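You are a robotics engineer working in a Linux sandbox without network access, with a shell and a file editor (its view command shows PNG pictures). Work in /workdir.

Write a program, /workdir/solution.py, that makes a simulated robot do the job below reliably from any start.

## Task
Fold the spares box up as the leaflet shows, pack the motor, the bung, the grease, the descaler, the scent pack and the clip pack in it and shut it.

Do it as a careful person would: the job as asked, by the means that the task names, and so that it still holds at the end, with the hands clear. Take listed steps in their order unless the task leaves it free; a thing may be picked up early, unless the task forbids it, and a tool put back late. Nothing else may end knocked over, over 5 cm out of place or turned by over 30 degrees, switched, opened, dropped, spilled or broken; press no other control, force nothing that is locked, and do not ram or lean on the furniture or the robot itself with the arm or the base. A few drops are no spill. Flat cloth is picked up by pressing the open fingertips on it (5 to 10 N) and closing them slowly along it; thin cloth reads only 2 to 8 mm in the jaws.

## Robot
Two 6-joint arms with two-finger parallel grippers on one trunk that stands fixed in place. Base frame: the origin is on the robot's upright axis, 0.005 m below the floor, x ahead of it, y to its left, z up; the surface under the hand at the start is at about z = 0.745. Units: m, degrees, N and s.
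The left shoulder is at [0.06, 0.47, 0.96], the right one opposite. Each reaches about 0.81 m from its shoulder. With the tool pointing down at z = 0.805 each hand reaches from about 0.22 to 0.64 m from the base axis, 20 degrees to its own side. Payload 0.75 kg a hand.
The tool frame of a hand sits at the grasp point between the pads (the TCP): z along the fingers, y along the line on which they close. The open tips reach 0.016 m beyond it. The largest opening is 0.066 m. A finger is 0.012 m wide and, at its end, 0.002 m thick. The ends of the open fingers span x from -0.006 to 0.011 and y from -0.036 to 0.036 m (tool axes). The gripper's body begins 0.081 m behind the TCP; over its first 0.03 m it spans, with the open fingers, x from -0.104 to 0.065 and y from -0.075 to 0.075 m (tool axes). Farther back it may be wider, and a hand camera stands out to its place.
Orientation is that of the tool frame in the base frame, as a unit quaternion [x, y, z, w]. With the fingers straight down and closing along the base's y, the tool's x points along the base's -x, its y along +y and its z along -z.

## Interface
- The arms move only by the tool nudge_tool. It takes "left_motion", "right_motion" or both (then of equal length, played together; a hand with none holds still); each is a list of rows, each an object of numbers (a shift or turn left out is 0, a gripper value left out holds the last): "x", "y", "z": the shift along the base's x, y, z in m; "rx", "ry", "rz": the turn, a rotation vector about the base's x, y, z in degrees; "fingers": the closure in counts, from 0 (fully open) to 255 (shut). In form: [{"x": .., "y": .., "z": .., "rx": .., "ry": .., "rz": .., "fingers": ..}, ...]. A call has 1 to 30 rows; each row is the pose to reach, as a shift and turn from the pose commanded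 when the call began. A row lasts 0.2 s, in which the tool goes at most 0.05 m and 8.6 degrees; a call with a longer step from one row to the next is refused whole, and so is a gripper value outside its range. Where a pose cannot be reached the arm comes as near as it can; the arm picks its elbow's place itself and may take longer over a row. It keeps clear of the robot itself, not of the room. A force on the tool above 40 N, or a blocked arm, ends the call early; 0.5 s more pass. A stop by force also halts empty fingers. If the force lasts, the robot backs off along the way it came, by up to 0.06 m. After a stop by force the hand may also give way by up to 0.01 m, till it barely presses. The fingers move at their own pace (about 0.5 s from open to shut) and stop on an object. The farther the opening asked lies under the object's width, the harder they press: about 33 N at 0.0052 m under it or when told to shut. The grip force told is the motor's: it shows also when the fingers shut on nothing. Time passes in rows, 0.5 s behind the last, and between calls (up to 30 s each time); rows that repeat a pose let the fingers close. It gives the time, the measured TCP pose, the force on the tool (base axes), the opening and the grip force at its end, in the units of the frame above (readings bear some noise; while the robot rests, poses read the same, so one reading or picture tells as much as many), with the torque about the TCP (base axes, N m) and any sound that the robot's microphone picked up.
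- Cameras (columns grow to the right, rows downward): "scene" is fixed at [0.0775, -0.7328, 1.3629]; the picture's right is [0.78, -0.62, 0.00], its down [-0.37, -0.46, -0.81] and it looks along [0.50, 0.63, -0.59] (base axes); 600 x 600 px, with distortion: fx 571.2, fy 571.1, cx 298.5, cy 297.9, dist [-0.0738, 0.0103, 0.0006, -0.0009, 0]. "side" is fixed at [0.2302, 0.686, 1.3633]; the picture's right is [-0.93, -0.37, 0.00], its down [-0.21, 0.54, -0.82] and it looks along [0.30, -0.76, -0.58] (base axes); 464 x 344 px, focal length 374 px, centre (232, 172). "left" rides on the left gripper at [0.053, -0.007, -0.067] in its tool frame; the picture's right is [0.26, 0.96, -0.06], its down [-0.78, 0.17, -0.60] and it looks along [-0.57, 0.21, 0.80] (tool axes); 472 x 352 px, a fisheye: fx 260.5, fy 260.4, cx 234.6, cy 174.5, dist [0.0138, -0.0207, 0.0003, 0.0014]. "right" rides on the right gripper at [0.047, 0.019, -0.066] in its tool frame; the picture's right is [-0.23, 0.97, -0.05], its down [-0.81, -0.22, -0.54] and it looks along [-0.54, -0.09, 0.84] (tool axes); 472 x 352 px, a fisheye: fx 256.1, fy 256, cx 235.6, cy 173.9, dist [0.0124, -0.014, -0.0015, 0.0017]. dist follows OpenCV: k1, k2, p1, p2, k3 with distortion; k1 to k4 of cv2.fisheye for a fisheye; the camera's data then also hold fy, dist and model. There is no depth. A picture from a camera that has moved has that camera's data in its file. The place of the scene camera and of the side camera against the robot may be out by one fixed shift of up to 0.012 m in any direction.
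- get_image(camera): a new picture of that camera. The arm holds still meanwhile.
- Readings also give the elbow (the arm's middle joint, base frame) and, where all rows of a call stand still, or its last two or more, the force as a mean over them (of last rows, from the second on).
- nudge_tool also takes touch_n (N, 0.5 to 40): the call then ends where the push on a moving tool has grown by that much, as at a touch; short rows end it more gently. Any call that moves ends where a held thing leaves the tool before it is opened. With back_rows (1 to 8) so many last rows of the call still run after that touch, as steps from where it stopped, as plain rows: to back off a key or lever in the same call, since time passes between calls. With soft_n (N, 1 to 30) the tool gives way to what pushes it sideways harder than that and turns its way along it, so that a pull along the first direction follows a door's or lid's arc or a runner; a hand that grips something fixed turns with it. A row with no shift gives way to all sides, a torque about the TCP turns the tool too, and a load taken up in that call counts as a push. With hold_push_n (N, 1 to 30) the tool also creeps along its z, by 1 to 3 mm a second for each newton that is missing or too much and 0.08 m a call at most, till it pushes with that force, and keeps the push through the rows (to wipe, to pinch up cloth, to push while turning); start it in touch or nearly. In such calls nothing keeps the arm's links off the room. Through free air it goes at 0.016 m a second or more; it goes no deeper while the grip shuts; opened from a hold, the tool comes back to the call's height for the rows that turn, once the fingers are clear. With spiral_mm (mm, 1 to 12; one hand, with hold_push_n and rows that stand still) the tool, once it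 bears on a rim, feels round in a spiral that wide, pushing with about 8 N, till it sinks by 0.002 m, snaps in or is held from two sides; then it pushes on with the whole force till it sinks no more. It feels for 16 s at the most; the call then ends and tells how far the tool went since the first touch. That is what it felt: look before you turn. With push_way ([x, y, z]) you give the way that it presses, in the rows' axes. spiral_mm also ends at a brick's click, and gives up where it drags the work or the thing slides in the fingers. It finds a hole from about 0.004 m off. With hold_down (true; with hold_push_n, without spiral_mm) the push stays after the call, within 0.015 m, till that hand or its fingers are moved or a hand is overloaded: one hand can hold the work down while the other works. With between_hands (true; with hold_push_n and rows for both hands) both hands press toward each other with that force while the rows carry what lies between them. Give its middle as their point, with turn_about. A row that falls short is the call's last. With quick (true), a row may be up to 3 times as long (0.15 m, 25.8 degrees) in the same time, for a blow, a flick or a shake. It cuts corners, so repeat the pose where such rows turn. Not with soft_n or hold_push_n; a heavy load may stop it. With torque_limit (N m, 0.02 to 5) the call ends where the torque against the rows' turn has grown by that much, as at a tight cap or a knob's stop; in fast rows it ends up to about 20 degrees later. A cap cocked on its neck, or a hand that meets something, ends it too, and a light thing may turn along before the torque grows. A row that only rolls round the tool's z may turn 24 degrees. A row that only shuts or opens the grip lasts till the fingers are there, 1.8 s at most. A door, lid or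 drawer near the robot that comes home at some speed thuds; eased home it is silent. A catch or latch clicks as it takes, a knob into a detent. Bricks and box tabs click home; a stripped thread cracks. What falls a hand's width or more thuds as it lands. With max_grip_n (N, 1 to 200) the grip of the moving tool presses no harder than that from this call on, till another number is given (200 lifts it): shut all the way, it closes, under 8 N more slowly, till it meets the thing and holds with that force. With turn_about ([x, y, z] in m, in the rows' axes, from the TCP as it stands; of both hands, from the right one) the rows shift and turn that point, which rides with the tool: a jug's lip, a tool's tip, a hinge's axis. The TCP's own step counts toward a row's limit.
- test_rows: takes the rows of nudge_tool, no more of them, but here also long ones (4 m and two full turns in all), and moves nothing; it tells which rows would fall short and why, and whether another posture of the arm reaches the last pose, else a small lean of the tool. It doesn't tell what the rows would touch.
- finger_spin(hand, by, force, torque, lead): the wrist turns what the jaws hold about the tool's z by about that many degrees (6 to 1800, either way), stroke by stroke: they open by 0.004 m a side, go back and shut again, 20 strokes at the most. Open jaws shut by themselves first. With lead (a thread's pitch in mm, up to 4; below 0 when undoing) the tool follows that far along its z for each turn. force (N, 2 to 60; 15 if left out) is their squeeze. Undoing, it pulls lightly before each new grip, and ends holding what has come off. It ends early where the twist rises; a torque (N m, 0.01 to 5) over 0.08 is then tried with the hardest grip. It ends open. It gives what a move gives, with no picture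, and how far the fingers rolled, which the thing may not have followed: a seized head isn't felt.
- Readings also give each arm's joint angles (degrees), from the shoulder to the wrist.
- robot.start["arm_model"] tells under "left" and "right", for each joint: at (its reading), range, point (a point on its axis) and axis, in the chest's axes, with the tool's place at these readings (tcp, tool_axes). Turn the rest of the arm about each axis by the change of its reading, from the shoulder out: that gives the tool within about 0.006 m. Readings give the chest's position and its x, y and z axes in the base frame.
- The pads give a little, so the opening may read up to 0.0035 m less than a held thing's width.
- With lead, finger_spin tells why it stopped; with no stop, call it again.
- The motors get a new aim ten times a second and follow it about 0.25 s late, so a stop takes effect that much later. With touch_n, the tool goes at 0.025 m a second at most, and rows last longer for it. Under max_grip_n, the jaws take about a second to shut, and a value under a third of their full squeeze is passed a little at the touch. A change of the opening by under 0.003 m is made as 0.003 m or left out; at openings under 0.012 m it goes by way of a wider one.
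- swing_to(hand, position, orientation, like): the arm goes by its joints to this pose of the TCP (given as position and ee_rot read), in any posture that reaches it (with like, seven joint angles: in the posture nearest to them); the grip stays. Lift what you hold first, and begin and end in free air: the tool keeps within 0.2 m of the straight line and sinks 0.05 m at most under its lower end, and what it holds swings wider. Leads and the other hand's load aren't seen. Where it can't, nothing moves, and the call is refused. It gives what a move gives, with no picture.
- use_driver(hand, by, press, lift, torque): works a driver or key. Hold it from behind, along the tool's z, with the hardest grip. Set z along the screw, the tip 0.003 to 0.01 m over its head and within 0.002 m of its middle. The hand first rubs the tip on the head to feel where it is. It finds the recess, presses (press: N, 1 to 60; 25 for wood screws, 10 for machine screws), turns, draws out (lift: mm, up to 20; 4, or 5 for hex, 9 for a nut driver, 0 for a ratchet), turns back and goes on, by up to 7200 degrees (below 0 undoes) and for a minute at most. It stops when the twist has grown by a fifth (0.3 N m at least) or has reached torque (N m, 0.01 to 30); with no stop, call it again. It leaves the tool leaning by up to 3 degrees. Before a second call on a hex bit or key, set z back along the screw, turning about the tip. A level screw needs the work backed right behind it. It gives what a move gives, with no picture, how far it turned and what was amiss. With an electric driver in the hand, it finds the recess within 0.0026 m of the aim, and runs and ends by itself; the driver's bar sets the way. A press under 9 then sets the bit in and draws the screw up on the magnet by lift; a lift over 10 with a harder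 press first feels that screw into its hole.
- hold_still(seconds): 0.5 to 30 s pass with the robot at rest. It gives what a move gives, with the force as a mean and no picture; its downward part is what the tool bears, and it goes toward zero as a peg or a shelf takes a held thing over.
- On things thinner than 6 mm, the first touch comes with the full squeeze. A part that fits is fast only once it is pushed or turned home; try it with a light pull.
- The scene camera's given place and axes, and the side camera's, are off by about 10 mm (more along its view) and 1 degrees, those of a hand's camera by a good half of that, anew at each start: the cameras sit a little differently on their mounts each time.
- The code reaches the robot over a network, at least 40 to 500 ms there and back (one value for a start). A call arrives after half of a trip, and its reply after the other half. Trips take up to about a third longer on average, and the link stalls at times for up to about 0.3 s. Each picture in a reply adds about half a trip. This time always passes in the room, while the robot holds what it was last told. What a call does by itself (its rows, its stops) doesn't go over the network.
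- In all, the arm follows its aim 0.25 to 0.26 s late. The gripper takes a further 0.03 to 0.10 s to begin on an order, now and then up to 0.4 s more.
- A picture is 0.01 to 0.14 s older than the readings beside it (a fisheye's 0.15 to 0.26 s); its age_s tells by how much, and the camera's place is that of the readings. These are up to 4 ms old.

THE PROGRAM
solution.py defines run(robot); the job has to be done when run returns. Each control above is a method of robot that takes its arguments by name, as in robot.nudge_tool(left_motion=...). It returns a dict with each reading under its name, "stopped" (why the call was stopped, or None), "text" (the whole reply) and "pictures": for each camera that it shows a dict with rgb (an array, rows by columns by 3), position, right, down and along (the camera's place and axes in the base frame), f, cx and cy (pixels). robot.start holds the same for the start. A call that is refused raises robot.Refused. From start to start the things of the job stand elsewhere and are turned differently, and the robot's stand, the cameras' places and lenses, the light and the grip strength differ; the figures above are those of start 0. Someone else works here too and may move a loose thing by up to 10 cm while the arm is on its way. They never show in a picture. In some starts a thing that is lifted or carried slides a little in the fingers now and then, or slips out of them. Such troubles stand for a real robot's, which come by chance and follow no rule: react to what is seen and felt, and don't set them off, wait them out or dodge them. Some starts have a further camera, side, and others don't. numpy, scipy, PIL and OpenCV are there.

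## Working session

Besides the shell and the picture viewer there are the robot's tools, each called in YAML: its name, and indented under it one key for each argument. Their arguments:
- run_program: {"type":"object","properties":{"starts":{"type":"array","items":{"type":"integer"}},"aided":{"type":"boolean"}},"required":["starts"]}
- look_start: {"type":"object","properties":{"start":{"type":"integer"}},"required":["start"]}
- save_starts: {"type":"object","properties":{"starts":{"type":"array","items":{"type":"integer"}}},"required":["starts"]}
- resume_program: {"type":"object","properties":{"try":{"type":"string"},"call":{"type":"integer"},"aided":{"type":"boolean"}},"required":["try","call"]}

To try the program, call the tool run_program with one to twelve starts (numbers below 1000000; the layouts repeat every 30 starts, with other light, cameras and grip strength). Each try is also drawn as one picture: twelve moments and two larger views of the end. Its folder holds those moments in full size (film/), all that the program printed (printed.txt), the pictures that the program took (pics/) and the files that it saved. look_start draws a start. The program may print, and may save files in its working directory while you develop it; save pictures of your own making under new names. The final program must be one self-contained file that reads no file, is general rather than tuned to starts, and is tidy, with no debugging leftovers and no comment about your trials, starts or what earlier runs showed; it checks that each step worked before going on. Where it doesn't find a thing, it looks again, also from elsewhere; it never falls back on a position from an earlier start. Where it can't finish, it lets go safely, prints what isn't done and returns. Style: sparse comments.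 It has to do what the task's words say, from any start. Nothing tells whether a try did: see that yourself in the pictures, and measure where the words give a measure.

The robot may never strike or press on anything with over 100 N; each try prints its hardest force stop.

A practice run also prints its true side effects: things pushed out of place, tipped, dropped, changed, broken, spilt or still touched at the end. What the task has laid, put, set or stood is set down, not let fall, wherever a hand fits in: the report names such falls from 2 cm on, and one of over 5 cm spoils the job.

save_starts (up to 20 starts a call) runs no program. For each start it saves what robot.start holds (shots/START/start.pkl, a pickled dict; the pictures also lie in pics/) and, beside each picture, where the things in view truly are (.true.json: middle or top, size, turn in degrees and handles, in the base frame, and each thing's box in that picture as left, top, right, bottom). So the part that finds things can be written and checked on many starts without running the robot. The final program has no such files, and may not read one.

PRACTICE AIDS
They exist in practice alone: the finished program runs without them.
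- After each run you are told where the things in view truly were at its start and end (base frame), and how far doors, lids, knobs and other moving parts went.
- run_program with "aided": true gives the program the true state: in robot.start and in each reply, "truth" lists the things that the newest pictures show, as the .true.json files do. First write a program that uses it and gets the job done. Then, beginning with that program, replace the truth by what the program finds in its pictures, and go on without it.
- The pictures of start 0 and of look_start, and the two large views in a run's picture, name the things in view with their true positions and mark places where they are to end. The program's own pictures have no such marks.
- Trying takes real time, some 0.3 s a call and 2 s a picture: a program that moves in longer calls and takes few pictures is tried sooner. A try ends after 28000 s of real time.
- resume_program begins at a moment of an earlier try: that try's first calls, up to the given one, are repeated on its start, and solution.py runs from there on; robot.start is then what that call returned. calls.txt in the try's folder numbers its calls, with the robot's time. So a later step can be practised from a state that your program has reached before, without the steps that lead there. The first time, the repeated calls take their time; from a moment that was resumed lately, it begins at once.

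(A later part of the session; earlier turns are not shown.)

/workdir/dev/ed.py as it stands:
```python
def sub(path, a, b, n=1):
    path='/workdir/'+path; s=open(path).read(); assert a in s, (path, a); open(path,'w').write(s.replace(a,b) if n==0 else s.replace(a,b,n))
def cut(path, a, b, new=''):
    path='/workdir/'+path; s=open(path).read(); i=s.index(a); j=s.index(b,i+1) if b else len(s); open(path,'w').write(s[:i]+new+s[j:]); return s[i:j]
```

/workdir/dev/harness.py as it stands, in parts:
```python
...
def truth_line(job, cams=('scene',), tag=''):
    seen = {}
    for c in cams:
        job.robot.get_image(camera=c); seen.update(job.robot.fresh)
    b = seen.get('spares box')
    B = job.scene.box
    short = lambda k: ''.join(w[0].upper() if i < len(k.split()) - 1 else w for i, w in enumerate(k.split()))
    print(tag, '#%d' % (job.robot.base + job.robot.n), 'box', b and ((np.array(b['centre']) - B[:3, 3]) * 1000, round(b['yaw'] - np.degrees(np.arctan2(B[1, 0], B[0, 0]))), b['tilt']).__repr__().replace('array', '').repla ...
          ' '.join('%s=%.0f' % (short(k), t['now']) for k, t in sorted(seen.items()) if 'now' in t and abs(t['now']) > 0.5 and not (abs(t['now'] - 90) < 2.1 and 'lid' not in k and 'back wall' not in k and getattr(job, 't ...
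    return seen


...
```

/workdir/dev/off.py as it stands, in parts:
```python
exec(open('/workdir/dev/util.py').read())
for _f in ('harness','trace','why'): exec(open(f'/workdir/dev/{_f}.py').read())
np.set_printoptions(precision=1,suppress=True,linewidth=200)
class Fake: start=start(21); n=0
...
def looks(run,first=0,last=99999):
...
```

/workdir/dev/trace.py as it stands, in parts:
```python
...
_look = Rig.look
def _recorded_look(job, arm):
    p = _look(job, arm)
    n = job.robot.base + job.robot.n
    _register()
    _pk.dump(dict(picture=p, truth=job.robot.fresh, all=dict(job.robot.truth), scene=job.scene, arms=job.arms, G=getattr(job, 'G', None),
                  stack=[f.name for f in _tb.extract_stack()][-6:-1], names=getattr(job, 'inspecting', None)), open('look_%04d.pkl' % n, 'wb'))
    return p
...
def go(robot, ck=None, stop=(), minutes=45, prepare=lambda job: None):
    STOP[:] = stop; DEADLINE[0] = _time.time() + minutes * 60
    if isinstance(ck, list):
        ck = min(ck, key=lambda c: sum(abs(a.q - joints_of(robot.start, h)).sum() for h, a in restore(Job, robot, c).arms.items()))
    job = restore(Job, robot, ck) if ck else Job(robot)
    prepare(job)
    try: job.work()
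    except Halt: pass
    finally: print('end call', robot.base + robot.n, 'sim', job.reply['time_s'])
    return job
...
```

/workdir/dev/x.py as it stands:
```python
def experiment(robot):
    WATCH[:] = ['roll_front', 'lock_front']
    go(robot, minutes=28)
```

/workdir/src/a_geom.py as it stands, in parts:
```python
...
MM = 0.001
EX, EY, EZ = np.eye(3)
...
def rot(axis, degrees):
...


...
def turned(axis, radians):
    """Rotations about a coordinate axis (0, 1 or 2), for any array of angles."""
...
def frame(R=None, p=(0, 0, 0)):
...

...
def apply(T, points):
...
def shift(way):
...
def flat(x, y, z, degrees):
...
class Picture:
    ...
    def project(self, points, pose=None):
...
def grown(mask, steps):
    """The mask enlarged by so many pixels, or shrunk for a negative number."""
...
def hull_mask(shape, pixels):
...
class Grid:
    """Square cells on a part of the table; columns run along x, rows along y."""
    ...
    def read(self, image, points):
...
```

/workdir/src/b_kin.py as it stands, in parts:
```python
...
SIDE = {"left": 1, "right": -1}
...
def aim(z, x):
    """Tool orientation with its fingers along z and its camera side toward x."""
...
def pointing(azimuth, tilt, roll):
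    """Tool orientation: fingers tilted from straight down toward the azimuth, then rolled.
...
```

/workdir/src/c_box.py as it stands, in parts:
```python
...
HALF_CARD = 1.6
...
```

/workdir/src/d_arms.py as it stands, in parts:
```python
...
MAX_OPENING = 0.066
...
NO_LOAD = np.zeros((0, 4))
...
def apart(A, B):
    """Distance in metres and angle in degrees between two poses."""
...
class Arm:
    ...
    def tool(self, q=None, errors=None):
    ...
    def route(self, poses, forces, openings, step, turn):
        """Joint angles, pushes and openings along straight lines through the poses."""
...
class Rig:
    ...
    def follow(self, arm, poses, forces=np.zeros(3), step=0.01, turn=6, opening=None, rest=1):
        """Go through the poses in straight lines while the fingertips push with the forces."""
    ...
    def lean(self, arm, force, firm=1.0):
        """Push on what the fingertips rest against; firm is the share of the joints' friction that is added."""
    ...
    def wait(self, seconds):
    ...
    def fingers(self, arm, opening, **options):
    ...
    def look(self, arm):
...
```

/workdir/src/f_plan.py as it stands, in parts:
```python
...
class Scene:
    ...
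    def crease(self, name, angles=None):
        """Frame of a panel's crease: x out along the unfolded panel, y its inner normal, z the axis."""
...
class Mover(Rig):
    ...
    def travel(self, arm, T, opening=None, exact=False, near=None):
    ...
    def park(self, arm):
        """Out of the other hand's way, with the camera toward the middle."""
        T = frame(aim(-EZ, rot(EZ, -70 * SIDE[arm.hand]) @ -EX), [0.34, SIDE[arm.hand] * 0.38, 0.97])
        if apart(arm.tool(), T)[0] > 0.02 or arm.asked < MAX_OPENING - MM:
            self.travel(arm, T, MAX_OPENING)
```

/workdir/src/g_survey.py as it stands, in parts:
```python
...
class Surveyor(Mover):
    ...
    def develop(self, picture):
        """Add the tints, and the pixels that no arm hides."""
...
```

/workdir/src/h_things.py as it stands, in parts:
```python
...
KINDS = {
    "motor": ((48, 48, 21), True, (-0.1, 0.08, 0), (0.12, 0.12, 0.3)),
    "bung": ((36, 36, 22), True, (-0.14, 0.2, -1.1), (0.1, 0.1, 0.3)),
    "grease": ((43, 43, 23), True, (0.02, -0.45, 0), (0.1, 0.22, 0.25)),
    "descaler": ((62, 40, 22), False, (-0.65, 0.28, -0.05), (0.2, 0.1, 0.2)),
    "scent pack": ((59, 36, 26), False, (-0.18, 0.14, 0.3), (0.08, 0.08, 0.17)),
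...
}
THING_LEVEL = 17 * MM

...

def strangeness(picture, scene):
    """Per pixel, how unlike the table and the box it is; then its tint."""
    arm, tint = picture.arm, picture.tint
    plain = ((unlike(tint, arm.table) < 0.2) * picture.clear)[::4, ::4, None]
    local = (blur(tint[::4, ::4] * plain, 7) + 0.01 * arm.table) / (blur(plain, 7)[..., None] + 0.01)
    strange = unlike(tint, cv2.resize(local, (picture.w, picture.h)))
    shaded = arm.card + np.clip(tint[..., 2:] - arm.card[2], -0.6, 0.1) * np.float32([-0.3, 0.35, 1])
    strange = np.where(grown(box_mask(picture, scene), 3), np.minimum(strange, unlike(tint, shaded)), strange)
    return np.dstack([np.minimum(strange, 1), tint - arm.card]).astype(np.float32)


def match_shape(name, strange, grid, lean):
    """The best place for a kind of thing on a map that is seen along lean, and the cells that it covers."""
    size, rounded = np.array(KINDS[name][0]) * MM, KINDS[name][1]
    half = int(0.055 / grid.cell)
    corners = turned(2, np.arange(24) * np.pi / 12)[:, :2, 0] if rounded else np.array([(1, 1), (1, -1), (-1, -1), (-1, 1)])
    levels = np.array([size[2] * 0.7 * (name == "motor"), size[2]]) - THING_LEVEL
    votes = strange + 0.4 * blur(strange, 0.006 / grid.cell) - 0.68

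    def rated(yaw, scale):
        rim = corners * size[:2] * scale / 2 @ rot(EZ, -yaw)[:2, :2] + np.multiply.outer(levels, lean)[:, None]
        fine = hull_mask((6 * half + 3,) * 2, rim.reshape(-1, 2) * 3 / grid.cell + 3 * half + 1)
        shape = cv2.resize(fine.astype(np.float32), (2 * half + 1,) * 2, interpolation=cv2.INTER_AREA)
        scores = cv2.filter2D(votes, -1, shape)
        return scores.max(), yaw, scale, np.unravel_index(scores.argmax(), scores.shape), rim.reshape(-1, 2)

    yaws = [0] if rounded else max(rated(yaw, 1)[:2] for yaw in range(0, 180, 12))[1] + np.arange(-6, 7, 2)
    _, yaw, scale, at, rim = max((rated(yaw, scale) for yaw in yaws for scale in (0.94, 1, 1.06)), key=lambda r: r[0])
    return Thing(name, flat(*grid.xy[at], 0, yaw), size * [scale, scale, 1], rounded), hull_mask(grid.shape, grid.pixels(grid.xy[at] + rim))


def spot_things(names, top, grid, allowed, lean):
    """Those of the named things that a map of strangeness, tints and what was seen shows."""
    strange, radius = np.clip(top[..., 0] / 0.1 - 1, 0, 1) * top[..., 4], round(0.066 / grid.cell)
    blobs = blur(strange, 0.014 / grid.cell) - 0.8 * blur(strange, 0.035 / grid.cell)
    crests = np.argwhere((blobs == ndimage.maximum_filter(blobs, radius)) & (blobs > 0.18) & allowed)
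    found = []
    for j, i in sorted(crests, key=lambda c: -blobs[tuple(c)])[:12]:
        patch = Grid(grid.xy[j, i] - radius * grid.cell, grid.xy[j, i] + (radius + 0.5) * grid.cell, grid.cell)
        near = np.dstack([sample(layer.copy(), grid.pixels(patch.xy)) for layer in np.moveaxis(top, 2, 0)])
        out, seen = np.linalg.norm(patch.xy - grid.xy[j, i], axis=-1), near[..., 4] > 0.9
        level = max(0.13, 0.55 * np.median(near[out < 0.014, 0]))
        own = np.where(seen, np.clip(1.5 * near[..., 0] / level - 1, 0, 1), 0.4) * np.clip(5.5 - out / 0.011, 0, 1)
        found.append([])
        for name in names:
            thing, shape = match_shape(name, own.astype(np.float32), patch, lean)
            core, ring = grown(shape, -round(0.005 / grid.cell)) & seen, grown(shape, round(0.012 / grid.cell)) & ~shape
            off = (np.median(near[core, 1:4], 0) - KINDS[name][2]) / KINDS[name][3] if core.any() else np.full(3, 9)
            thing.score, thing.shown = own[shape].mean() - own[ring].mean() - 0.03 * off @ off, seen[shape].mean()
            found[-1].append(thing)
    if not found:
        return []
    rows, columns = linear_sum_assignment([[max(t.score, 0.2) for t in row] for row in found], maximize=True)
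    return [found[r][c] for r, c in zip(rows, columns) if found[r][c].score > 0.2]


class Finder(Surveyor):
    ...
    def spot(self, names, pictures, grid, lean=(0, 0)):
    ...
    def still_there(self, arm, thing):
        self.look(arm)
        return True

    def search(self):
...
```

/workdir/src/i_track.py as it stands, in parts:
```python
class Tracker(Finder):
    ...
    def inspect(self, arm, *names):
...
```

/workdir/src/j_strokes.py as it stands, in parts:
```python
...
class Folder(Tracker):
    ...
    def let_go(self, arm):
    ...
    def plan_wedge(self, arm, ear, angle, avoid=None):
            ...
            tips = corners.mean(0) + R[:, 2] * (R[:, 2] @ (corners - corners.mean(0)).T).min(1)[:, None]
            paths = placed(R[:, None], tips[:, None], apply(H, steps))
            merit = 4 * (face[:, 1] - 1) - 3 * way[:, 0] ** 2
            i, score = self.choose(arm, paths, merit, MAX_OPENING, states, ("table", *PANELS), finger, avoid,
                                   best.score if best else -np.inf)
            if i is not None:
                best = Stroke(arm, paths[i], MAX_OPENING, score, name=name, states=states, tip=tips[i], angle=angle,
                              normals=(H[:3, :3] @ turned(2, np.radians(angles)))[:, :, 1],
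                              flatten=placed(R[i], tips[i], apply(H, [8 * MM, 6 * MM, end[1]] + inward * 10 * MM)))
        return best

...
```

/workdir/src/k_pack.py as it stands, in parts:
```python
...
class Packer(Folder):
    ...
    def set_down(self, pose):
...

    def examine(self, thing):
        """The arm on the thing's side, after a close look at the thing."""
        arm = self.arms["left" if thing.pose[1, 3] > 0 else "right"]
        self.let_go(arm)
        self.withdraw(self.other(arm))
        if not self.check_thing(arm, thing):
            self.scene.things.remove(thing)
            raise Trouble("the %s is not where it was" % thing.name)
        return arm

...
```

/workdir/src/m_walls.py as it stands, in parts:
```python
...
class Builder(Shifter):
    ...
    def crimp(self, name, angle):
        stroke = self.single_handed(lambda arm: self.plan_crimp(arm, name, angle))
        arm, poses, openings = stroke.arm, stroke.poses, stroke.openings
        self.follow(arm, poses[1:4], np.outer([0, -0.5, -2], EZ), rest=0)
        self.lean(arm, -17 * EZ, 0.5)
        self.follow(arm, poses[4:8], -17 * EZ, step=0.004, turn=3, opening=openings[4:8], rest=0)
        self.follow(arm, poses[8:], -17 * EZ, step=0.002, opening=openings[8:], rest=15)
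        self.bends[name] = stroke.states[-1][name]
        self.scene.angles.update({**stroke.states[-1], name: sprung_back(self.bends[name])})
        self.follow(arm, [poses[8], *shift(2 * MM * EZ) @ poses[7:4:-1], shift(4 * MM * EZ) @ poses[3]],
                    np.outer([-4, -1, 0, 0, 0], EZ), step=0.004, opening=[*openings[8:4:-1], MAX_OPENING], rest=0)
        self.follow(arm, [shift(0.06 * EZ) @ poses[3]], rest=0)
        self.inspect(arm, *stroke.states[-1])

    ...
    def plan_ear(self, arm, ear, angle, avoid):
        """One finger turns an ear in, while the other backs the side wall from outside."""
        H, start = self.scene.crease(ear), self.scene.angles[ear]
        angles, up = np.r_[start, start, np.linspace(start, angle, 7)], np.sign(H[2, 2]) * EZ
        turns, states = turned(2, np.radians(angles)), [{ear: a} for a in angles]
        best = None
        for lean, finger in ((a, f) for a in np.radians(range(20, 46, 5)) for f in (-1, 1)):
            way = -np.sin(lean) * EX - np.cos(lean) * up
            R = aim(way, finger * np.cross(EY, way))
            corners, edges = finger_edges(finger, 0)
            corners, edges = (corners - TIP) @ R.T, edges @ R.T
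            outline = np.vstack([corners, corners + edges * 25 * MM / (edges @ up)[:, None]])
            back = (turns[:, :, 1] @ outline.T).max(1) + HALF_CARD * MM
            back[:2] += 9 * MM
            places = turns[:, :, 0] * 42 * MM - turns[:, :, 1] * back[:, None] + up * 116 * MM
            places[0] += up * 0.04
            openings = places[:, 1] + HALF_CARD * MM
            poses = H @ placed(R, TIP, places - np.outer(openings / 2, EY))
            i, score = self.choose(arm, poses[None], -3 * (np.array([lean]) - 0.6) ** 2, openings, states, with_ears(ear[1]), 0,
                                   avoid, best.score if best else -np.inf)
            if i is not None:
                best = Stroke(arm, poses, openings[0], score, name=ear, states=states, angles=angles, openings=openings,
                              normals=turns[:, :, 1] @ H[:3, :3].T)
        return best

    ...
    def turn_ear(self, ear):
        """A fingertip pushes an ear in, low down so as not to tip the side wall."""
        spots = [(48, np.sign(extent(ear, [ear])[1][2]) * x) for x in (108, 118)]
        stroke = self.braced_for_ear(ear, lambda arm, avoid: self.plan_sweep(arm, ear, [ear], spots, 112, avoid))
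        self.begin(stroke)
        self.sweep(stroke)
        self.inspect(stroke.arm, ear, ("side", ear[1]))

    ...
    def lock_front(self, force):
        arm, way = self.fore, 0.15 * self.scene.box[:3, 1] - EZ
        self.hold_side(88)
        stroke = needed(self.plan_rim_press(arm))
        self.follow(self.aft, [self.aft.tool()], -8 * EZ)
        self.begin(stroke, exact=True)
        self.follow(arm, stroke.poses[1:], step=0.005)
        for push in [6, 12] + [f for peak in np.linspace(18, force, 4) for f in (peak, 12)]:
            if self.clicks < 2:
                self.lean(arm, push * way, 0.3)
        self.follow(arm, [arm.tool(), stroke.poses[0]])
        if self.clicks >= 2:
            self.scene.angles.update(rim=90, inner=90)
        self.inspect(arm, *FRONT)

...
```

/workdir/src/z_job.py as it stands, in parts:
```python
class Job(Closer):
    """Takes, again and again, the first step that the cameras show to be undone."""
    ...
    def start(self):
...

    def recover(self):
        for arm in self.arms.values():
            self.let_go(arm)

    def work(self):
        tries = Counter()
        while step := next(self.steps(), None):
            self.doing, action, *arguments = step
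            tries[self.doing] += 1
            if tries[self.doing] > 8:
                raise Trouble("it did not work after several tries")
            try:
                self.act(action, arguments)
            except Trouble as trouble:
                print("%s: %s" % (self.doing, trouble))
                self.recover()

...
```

View /workdir/tmp/a.png

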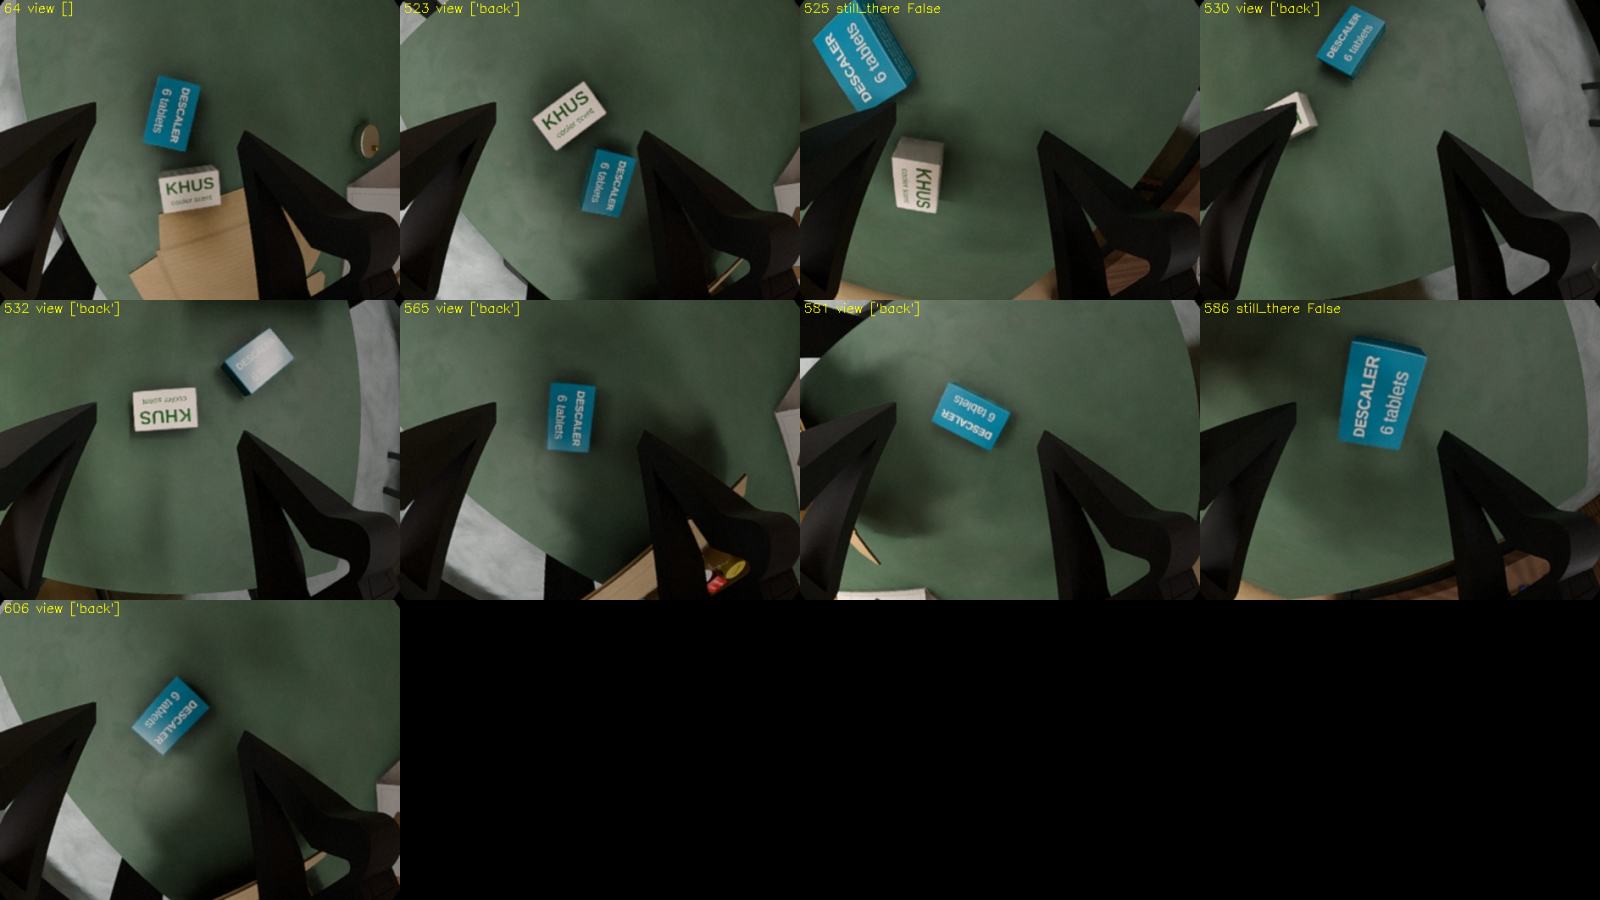

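```bash
cd /workdir && cat > tmp/p.py <<'E'
exec(open('/workdir/dev/ed.py').read())
cut('src/m_walls.py','        self.follow(arm, [poses[8], *shift(2','        self.inspect(arm, *stroke.states[-1])','''        outward = shift(self.scene.crease(name)[:3, 0] * 7 * MM)
        self.follow(arm, outward @ [*poses[7:2:-1], shift(0.06 * EZ) @ poses[3]], np.outer([-13, -12, -10, -6, 0, 0], EZ),
                    opening=[*openings[7:2:-1], MAX_OPENING])
''')
sub('src/m_walls.py','openings = places[:, 1] + HALF_CARD * MM','openings = places[:, 1] + np.interp(angles, [115, 135], [9, HALF_CARD]) * MM')
sub('src/m_walls.py','spots, 112, avoid','spots, 106, avoid')
sub('src/j_strokes.py','[8 * MM, 6 * MM, end[1]]','[8 * MM, 7.5 * MM, end[1]]')
sub('src/m_walls.py','''        for push in [6, 12] + [f for peak in np.linspace(18, force, 4) for f in (peak, 12)]:
            if self.clicks < 2:
                self.lean(arm, push * way, 0.3)
''','''        for peak in np.linspace(21, force, 4):
            self.lean(arm, 10 * way, 0.3)
            self.lean(arm, peak * way, 0.3)
            if self.clicks >= 2:
                break
''')
sub('src/f_plan.py','frame(aim(-EZ, rot(EZ, -70 * SIDE[arm.hand]) @ -EX), [0.34, SIDE[arm.hand] * 0.38, 0.97])','frame(pointing(-81 * SIDE[arm.hand], 25, 0), [0.35, SIDE[arm.hand] * 0.35, 0.99])')
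sub('src/h_things.py','''            off = (np.median(near[core, 1:4], 0) - KINDS[name][2]) / KINDS[name][3] if core.any() else np.full(3, 9)
''','''            tint = np.clip(np.median(near[core, 1:4], 0), *STRONGEST_TINTS) if core.any() else np.full(3, 9)
            off = (tint - KINDS[name][2]) / KINDS[name][3]
''')
sub('src/h_things.py','THING_LEVEL = 17','STRONGEST_TINTS = (-0.7, -0.5, -1.2), (0.85, 0.33, 0.4)\nTHING_LEVEL = 17')
sub('src/h_things.py','(-0.65, 0.28, -0.05), (0.2, 0.1, 0.2)','(-0.65, 0.28, -0.15), (0.2, 0.1, 0.3)')
sub('src/h_things.py','level = max(0.13, 0.55 * np.median(near[out < 0.014, 0]))','level = np.clip(0.55 * np.median(near[out < 0.014, 0]), 0.13, 0.4)')
sub('src/h_things.py','''        self.look(arm)
        return True
''','''        """Whether the open hand's camera shows the thing at its place."""
        picture = self.develop(self.look(arm))
        seen = grown(thing_mask(picture, thing), -2) & (picture.clear > 0)
        return seen.sum() < 200 or (strangeness(picture, self.scene)[seen, 0] > 0.12).mean() > 0.72
''')
sub('src/h_things.py','def strangeness(','''def footprint(size, rounded):
    corners = turned(2, np.arange(24) * np.pi / 12)[:, :2, 0] if rounded else np.array([(1, 1), (1, -1), (-1, -1), (-1, 1)])
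    return corners * size[:2] / 2


def thing_mask(picture, thing):
    corners = [np.insert(footprint(thing.size, thing.rounded), 2, z, 1) for z in (0.3 * thing.size[2], thing.size[2])]
    return hull_mask((picture.h, picture.w), picture.project(apply(thing.pose, np.vstack(corners))))


def strangeness(''')
sub('src/h_things.py','''    corners = turned(2, np.arange(24) * np.pi / 12)[:, :2, 0] if rounded else np.array([(1, 1), (1, -1), (-1, -1), (-1, 1)])
    levels''','    levels')
sub('src/h_things.py','rim = corners * size[:2] * scale / 2 @ rot','rim = footprint(size * scale, rounded) @ rot')
cut('src/z_job.py','    def recover','    def work','''    def recover(self):
        if self.carried:
            self.end_carry()
        for arm in self.arms.values():
            self.let_go(arm)

''')
sub('src/k_pack.py','    def examine(self','''    def end_carry(self):
        """Put the carried thing back, or note where it left the jaws."""
        stroke, arm = self.carried, self.carried.arm
        self.wait(1)
        if arm.opening > 0.012:
            self.travel(arm, shift(0.03 * EZ) @ stroke.poses[1], near=stroke.route[1])
            return self.set_down(stroke.poses[1])
        stroke.thing.pose = flat(*arm.tool()[:2, 3], self.scene.table, 0)
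        self.scene.things.append(stroke.thing)
        arm.load, self.carried = NO_LOAD, None
        self.fingers(arm, 0.03, max_grip_n=200)

    def examine(self''')
sub('dev/trace.py','''    p = _look(job, arm)
''','''    seen = {}
    if job.robot.truth and {'inspect', 'confirm'} & {f.name for f in _tb.extract_stack()}:
        for c in {'scene', 'side'} & set(job.cameras):
            job.robot.get_image(camera=c); seen.update(job.robot.fresh)
    p = _look(job, arm)
    job.robot.fresh = {**seen, **job.robot.fresh}
''')
sub('dev/trace.py','''    prepare(job)
''','''    job.cameras = getattr(job, 'cameras', list(robot.start['pictures']) if not ck else ['scene'])
    prepare(job)
''')
E
python3 tmp/p.py; python3 - <<'E'
exec(open('/workdir/dev/off.py').read())
for run in ('060_start0','060_start2','055_start21','055_start7','054_start5','054_start14'):
  for l in looks(run):
    job=Job.__new__(Job); job.scene=l['scene']; job.arms=l['arms']; p=l['picture']
    if l['stack'][-1]=='still_there':
        job.develop(p); t=min(job.scene.things,key=lambda t:apart(t.pose,p.arm.tool())[0])
        seen = grown(thing_mask(p, t), -2) & (p.clear > 0); s=strangeness(p, job.scene)[seen, 0]
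        print(run,l['n'],t.name,seen.sum(),'%.2f'%(s > 0.12).mean(),end='; ')
    if l['stack'][-2]=='check_thing':
        job.develop(p); t=min(job.scene.things,key=lambda t:np.linalg.norm(p.project(t.pose[:3,3])-[235,150]))
        centre = t.pose[:3, 3] + EZ * THING_LEVEL; way = centre - p.pose[:3, 3]
        seen = job.spot([t.name], [p], Grid(centre[:2] - 0.15, centre[:2] + 0.15, 1.5 * MM), -way[:2] / way[2])
        print('\n  check',l['n'],t.name,[('%.2f'%s.score) for s in seen],end=' ')
E
echo "def experiment(robot): go(robot, minutes=34)" > dev/x.py; dev/build.sh dev/trace.py dev/aid.py dev/x.py; python3 dev/dry.py 16 11
```

```text
  check 64 descaler ['0.68'] 
  check 66 scent pack ['0.72'] 060_start0 71 scent pack 8671 0.97; 
  check 430 clip pack ['0.86'] 060_start0 434 clip pack 7298 1.00; 
  check 450 motor ['0.92'] 060_start0 453 motor 4746 0.99; 
  check 467 motor ['0.86'] 060_start0 471 motor 7386 0.99; 
  check 486 bung ['0.89'] 060_start0 490 bung 3671 0.94; 
  check 503 grease ['0.94'] 060_start0 508 grease 6849 1.00; 
  check 523 scent pack ['0.76'] 060_start0 525 scent pack 8720 0.00; 
  check 530 scent pack ['0.32'] 
  check 532 scent pack ['0.80'] 060_start0 537 scent pack 8534 0.97; 
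  check 565 descaler ['0.75'] 
  check 581 descaler ['0.84'] 060_start0 586 descaler 10018 0.97; 
  check 606 descaler ['0.69'] 
  check 63 clip pack ['0.84'] 060_start2 68 clip pack 6975 1.00; 
  check 66 grease ['0.88'] 055_start21 72 grease 5747 1.00; 
  check 86 descaler ['0.86'] 055_start21 91 descaler 10414 1.00; 
  check 67 motor ['0.84'] 055_start7 72 motor 9333 0.97; 
  check 85 scent pack ['0.82'] 055_start7 90 scent pack 10570 0.98; 
  check 63 scent pack ['0.83'] 054_start5 68 scent pack 8607 0.95; 
  check 64 motor ['0.88'] 054_start14 70 motor 6768 1.00; == 16 x400/400 miss 5: packdescaler R-1.7; | 10 s cpu, 1252 s sim
== 11 x400/400 miss 8: packscentpack R-1.6; | 9 s cpu, 1195 s sim
```

```bash
cd /workdir && ls && wc -l src/* && cat dev/x.py && cat dev/build.sh && ls runs | tail -8
```

```text
__pycache__
dev
pics
runs
shots
solution.py
src
src_old1
src_old2
start0
tmp
   180 src/a_geom.py
    75 src/b_kin.py
    85 src/c_box.py
   251 src/d_arms.py
   125 src/e_blank.py
   228 src/f_plan.py
   187 src/g_survey.py
   153 src/h_things.py
    18 src/i_track.py
   300 src/j_strokes.py
   127 src/k_pack.py
   112 src/l_shift.py
   257 src/m_walls.py
   123 src/n_lid.py
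    97 src/z_job.py
  2318 total
def experiment(robot): go(robot, minutes=34)
#!/bin/bash
cd /workdir
for f in src/[a-z]_*.py; do cat $f; printf '\n\n'; done > solution.py
if [ -n "$1" ]; then cat dev/harness.py "$@" >> solution.py; else python3 - <<'P'
s=open('/workdir/solution.py').read().rstrip()+'\n'; open('/workdir/solution.py','w').write(s)
P
fi
python3 -m py_compile solution.py
055_start21
055_start7
056_start21
057_start7
058_start21
059_start7
060_start0
060_start2
```

```bash
cd /workdir && cat src/z_job.py src/i_track.py dev/aid.py dev/trace.py
```

```text
class Job(Closer):
    """Takes, again and again, the first step that the cameras show to be undone."""

    def __init__(self, robot):
        super().__init__(robot)
        self.place = self.carried = None
        self.bends = {}

    def overbend(self, name, first, wanted):
        """How far to bend a crease: further each time that it has sprung back short of the wanted angle."""
        more = np.clip((wanted - self.scene.angles[name]) / 0.55, 3, 10)
        return np.clip(self.bends.get(name, 0) + more, first, 172)

    def wall_steps(self):
        angles, sides = self.scene.angles, (-self.near, self.near)
        if max(angles["side", s] for s in sides) < 12:
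            for thing in self.scene.things:
                if self.off_work(thing.pose[:3, 3]) < WORK_ROOM:
                    yield "making room", self.set_aside, thing
            if misplacement(self.scene.box, self.first_place) > (2 if self.aft.holds else 1):
                yield "placing the blank", self.push_blank
        for s in sides:
            if angles["side", s] < 14:
                yield "lifting the sides", self.lift_side, s
        for s in sides[::-1]:
            if angles["side", s] < 42:
                yield "drawing the sides up", self.draw_side, ("side", s)
            if angles["side", s] < 82 and angles["front ear", s] < 40:
                yield "creasing the sides", self.crimp, ("side", s), 156
        for ear in [(end, s) for end in ("front ear", "back ear") for s in sides]:
            if angles[ear] < 42:
                yield "turning the ears in", self.turn_ear, ear
            if angles[ear] < 75:
                yield "creasing the ears", self.crease_ear, ear, self.overbend(ear, 154 if ear in FRONT_EARS else 164, 88)
        if angles["front"] < 30:
            yield "raising the front wall", self.raise_front
        elif angles["front"] < 80 or angles["rim"] + angles["inner"] < 165:
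            yield "rolling the front wall over", self.roll_front
        yield "locking the front wall", self.lock_front, 26

    def steps(self):
        scene, angles = self.scene, self.scene.angles
        if self.place is None:
            yield "finding the box", self.start
        if angles["side", self.near] > 70 and angles["lid"] < 20 and misplacement(scene.box, self.place) > (2.5 if self.aft.holds else 1.6):
            yield "drawing the box into place", self.drag_box
        if self.clicks < 2:
            yield from self.wall_steps()
        if angles["lid"] < 20:
            for ear in ("back ear", -self.near), ("back ear", self.near):
                if angles[ear] < 83 and self.bends.get(ear, 0) < 172:
                    yield "creasing the ears", self.crease_ear, ear, self.overbend(ear, 164, 88)
        if angles["back"] < 20 and min(angles[wing] for wing in WINGS) < 42:
            yield "raising the back wall", self.raise_back
        for thing in sorted(scene.things, key=lambda t: t.size[2]):
            if not thing.cell:
                yield "packing the " + thing.name, self.pack, thing
        if len(scene.things) < len(KINDS):
            yield "finding the things", self.search
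        for wing in WINGS[::-self.near]:
            if angles[wing] < 42:
                yield "turning the wings up", self.turn_panel, wing, 125
        if angles["flap"] < 55:
            yield "turning the flap up", self.turn_panel, "flap", 135
        for wing in WINGS[::-self.near]:
            if angles[wing] < 88 and angles["lid"] < 20:
                yield "creasing the wings", self.crimp, wing, self.overbend(wing, 165, 93)
        if angles["back"] + 0.75 * angles["lid"] < 4:
            yield "lifting the lid", self.lift_lid
        if angles["back"] + angles["lid"] < 172:
            yield "shutting the lid", self.shut_lid

    def start(self):
        self.survey([Picture(data) for data in self.robot.start["pictures"].values()])
        self.choose_place()

    def recover(self):
        if self.carried:
            self.end_carry()
        for arm in self.arms.values():
            self.let_go(arm)

    def work(self):
        tries = Counter()
        while step := next(self.steps(), None):
            self.doing, action, *arguments = step
            tries[self.doing] += 1
            if tries[self.doing] > 8:
                raise Trouble("it did not work after several tries")
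            try:
                self.act(action, arguments)
            except Trouble as trouble:
                print("%s: %s" % (self.doing, trouble))
                self.recover()

    def act(self, action, arguments):
        action(*arguments)
class Tracker(Finder):
    """Follows the box's place and folds in the hand cameras."""

    def track(self, pictures, names):
        pass

    def inspect(self, arm, *names):
        frames = panel_frames(self.scene.angles)
        frames = np.array([self.scene.box @ frames[name] @ shift(np.mean(SLABS[name], 0)) for name in names or ["bottom"]])
        target = 0.7 * frames[:, :3, 3].mean(0) + 0.3 * self.scene.box[:3, 3]

        def merit(sights):
            return -5 * sights[:, 2] - 4 * bool(names) * ((sights @ frames[:, :3, 2].T) ** 2).mean(1)

        self.track([self.view(arm, target, 0.24, merit)], names)

    def confirm(self, arm):
        self.look(arm)
def _true_track(job, pictures, names):
    fresh = job.robot.fresh
    if 'spares box' in fresh:
        B = job.G @ true_pose(job); job.scene.box = flat(*B[:2, 3], job.scene.box[2, 3], heading(B))
    for k, name in NAMES.items():
        if k in fresh: job.scene.angles[name] = fresh[k]['now']
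Tracker.track = _true_track
NAMES = {'front wall': 'front', 'wall top': 'rim', 'inner wall': 'inner', 'back wall': 'back', 'lid': 'lid', 'lid flap': 'flap'}
for _w, _s in (('left', -1), ('right', 1)):
    NAMES.update({_w + ' side': ('side', _s), _w + ' front ear': ('front ear', _s), _w + ' back ear': ('back ear', _s), _w + ' lid wing': ('wing', _s)})
def brief(n): return n if isinstance(n, str) else {'side': 'S', 'front ear': 'FE', 'back ear': 'BE', 'wing': 'W'}[n[0]] + '+-'[n[1] < 0]
NOTES = []; SHOWN = {}; STOP = []
_look = Rig.look
def _recorded_look(job, arm):
    seen = {}
    if job.robot.truth and {'inspect', 'confirm'} & {f.name for f in _tb.extract_stack()}:
        for c in {'scene', 'side'} & set(job.cameras):
            job.robot.get_image(camera=c); seen.update(job.robot.fresh)
    p = _look(job, arm)
    job.robot.fresh = {**seen, **job.robot.fresh}
    n = job.robot.base + job.robot.n
    _register()
    _pk.dump(dict(picture=p, truth=job.robot.fresh, all=dict(job.robot.truth), scene=job.scene, arms=job.arms, G=getattr(job, 'G', None),
                  stack=[f.name for f in _tb.extract_stack()][-6:-1], names=getattr(job, 'inspecting', None)), open('look_%04d.pkl' % n, 'wb'))
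    return p
Rig.look = _recorded_look
_inspect = Tracker.inspect
def _traced_inspect(job, arm, *names):
    job.inspecting = names; return _inspect(job, arm, *names)
Tracker.inspect = _traced_inspect
_begin = Folder.begin
def _traced_begin(job, s, exact=False):
    NOTES.append('%s%.1f' % (s.arm.hand[0].upper(), s.score)); _begin(job, s, exact)
Folder.begin = _traced_begin
def true_pose(job):
    b = job.robot.truth['spares box']; return flat(*b['centre'], b['yaw'])
class Halt(Exception): pass
def _traced_act(job, action, args):
    n = job.robot.base + job.robot.n
    checkpoint(job, n, True)
    if action.__name__ in STOP or _time.time() > DEADLINE[0]: print('halt at', n); raise Halt
    NOTES.clear()
    tag = '#%d %s %s' % (n, action.__name__, ' '.join('%.0f' % a if isinstance(a, (int, float)) else brief(getattr(a, 'name', a)) for a in args))
    try:
        action(*args)
    finally:
        tr = job.robot.truth; out = []
        if tr and not hasattr(job, 'G') and job.place is not None: job.G = job.scene.box @ inv(true_pose(job))
        for k, name in NAMES.items():
            a, t = job.scene.angles[name], tr[k]['now'] if k in tr else job.scene.angles[name]
            if max(abs(a - SHOWN.get(name, (0, 0))[0]), abs(t - SHOWN.get(name, (0, 0))[1])) > 2.5:
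                SHOWN[name] = a, t; out.append('%s=%.0f' % (brief(name), a) + ('(%.0f)' % t if abs(a - t) > 1.5 else ''))
        if job.scene.box is not None:
            B = job.scene.box; out.insert(0, '[%.0f %.0f %.0f]' % (*B[:2, 3] / MM, heading(B)))
            if hasattr(job, 'G') and 'spares box' in tr:
                D = inv(job.G @ true_pose(job)) @ B
                if np.linalg.norm(D[:2, 3]) > 2 * MM or abs(heading(D)) > 1.3: out.insert(1, 'ERR[%.0f %.0f %.0f]' % (*D[:2, 3] / MM, heading(D)))
        print(tag, *NOTES, *out)
Job.act = _traced_act
DEADLINE = [1e18]
def go(robot, ck=None, stop=(), minutes=45, prepare=lambda job: None):
    STOP[:] = stop; DEADLINE[0] = _time.time() + minutes * 60
    if isinstance(ck, list):
        ck = min(ck, key=lambda c: sum(abs(a.q - joints_of(robot.start, h)).sum() for h, a in restore(Job, robot, c).arms.items()))
    job = restore(Job, robot, ck) if ck else Job(robot)
    job.cameras = getattr(job, 'cameras', list(robot.start['pictures']) if not ck else ['scene'])
    prepare(job)
    try: job.work()
    except Halt: pass
    finally: print('end call', robot.base + robot.n, 'sim', job.reply['time_s'])
    return job
WATCH = []
_send = Rig.send
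def _watched_send(job, aims, openings=None, **o):
    _send(job, aims, openings, **o)
    st = [f.name for f in _tb.extract_stack()]
    if WATCH and any(w in st for w in WATCH) and 'travel' not in st and 'settle' not in st:
        job.robot.get_image(camera='scene'); out = []
        for k, name in NAMES.items():
            if k in job.robot.fresh and abs(job.robot.fresh[k]['now'] - SEEN.get(name, 0)) > 1:
                SEEN[name] = job.robot.fresh[k]['now']; out.append('%s=%.0f' % (brief(name), SEEN[name]))
        arm = next(iter(aims)); D = inv(job.scene.box) @ job.G @ true_pose(job)
        print('   ', job.robot.base + job.robot.n, arm.hand[0], st[-2], 'o%.0f g%.0f' % (arm.opening / MM, job.reply[arm.hand + '_gripper_force']), '[%.0f %.0f %.0f]' % (*D[:2, 3] / MM, heading(D)), *out)
SEEN = {}
Rig.send = _watched_send
```

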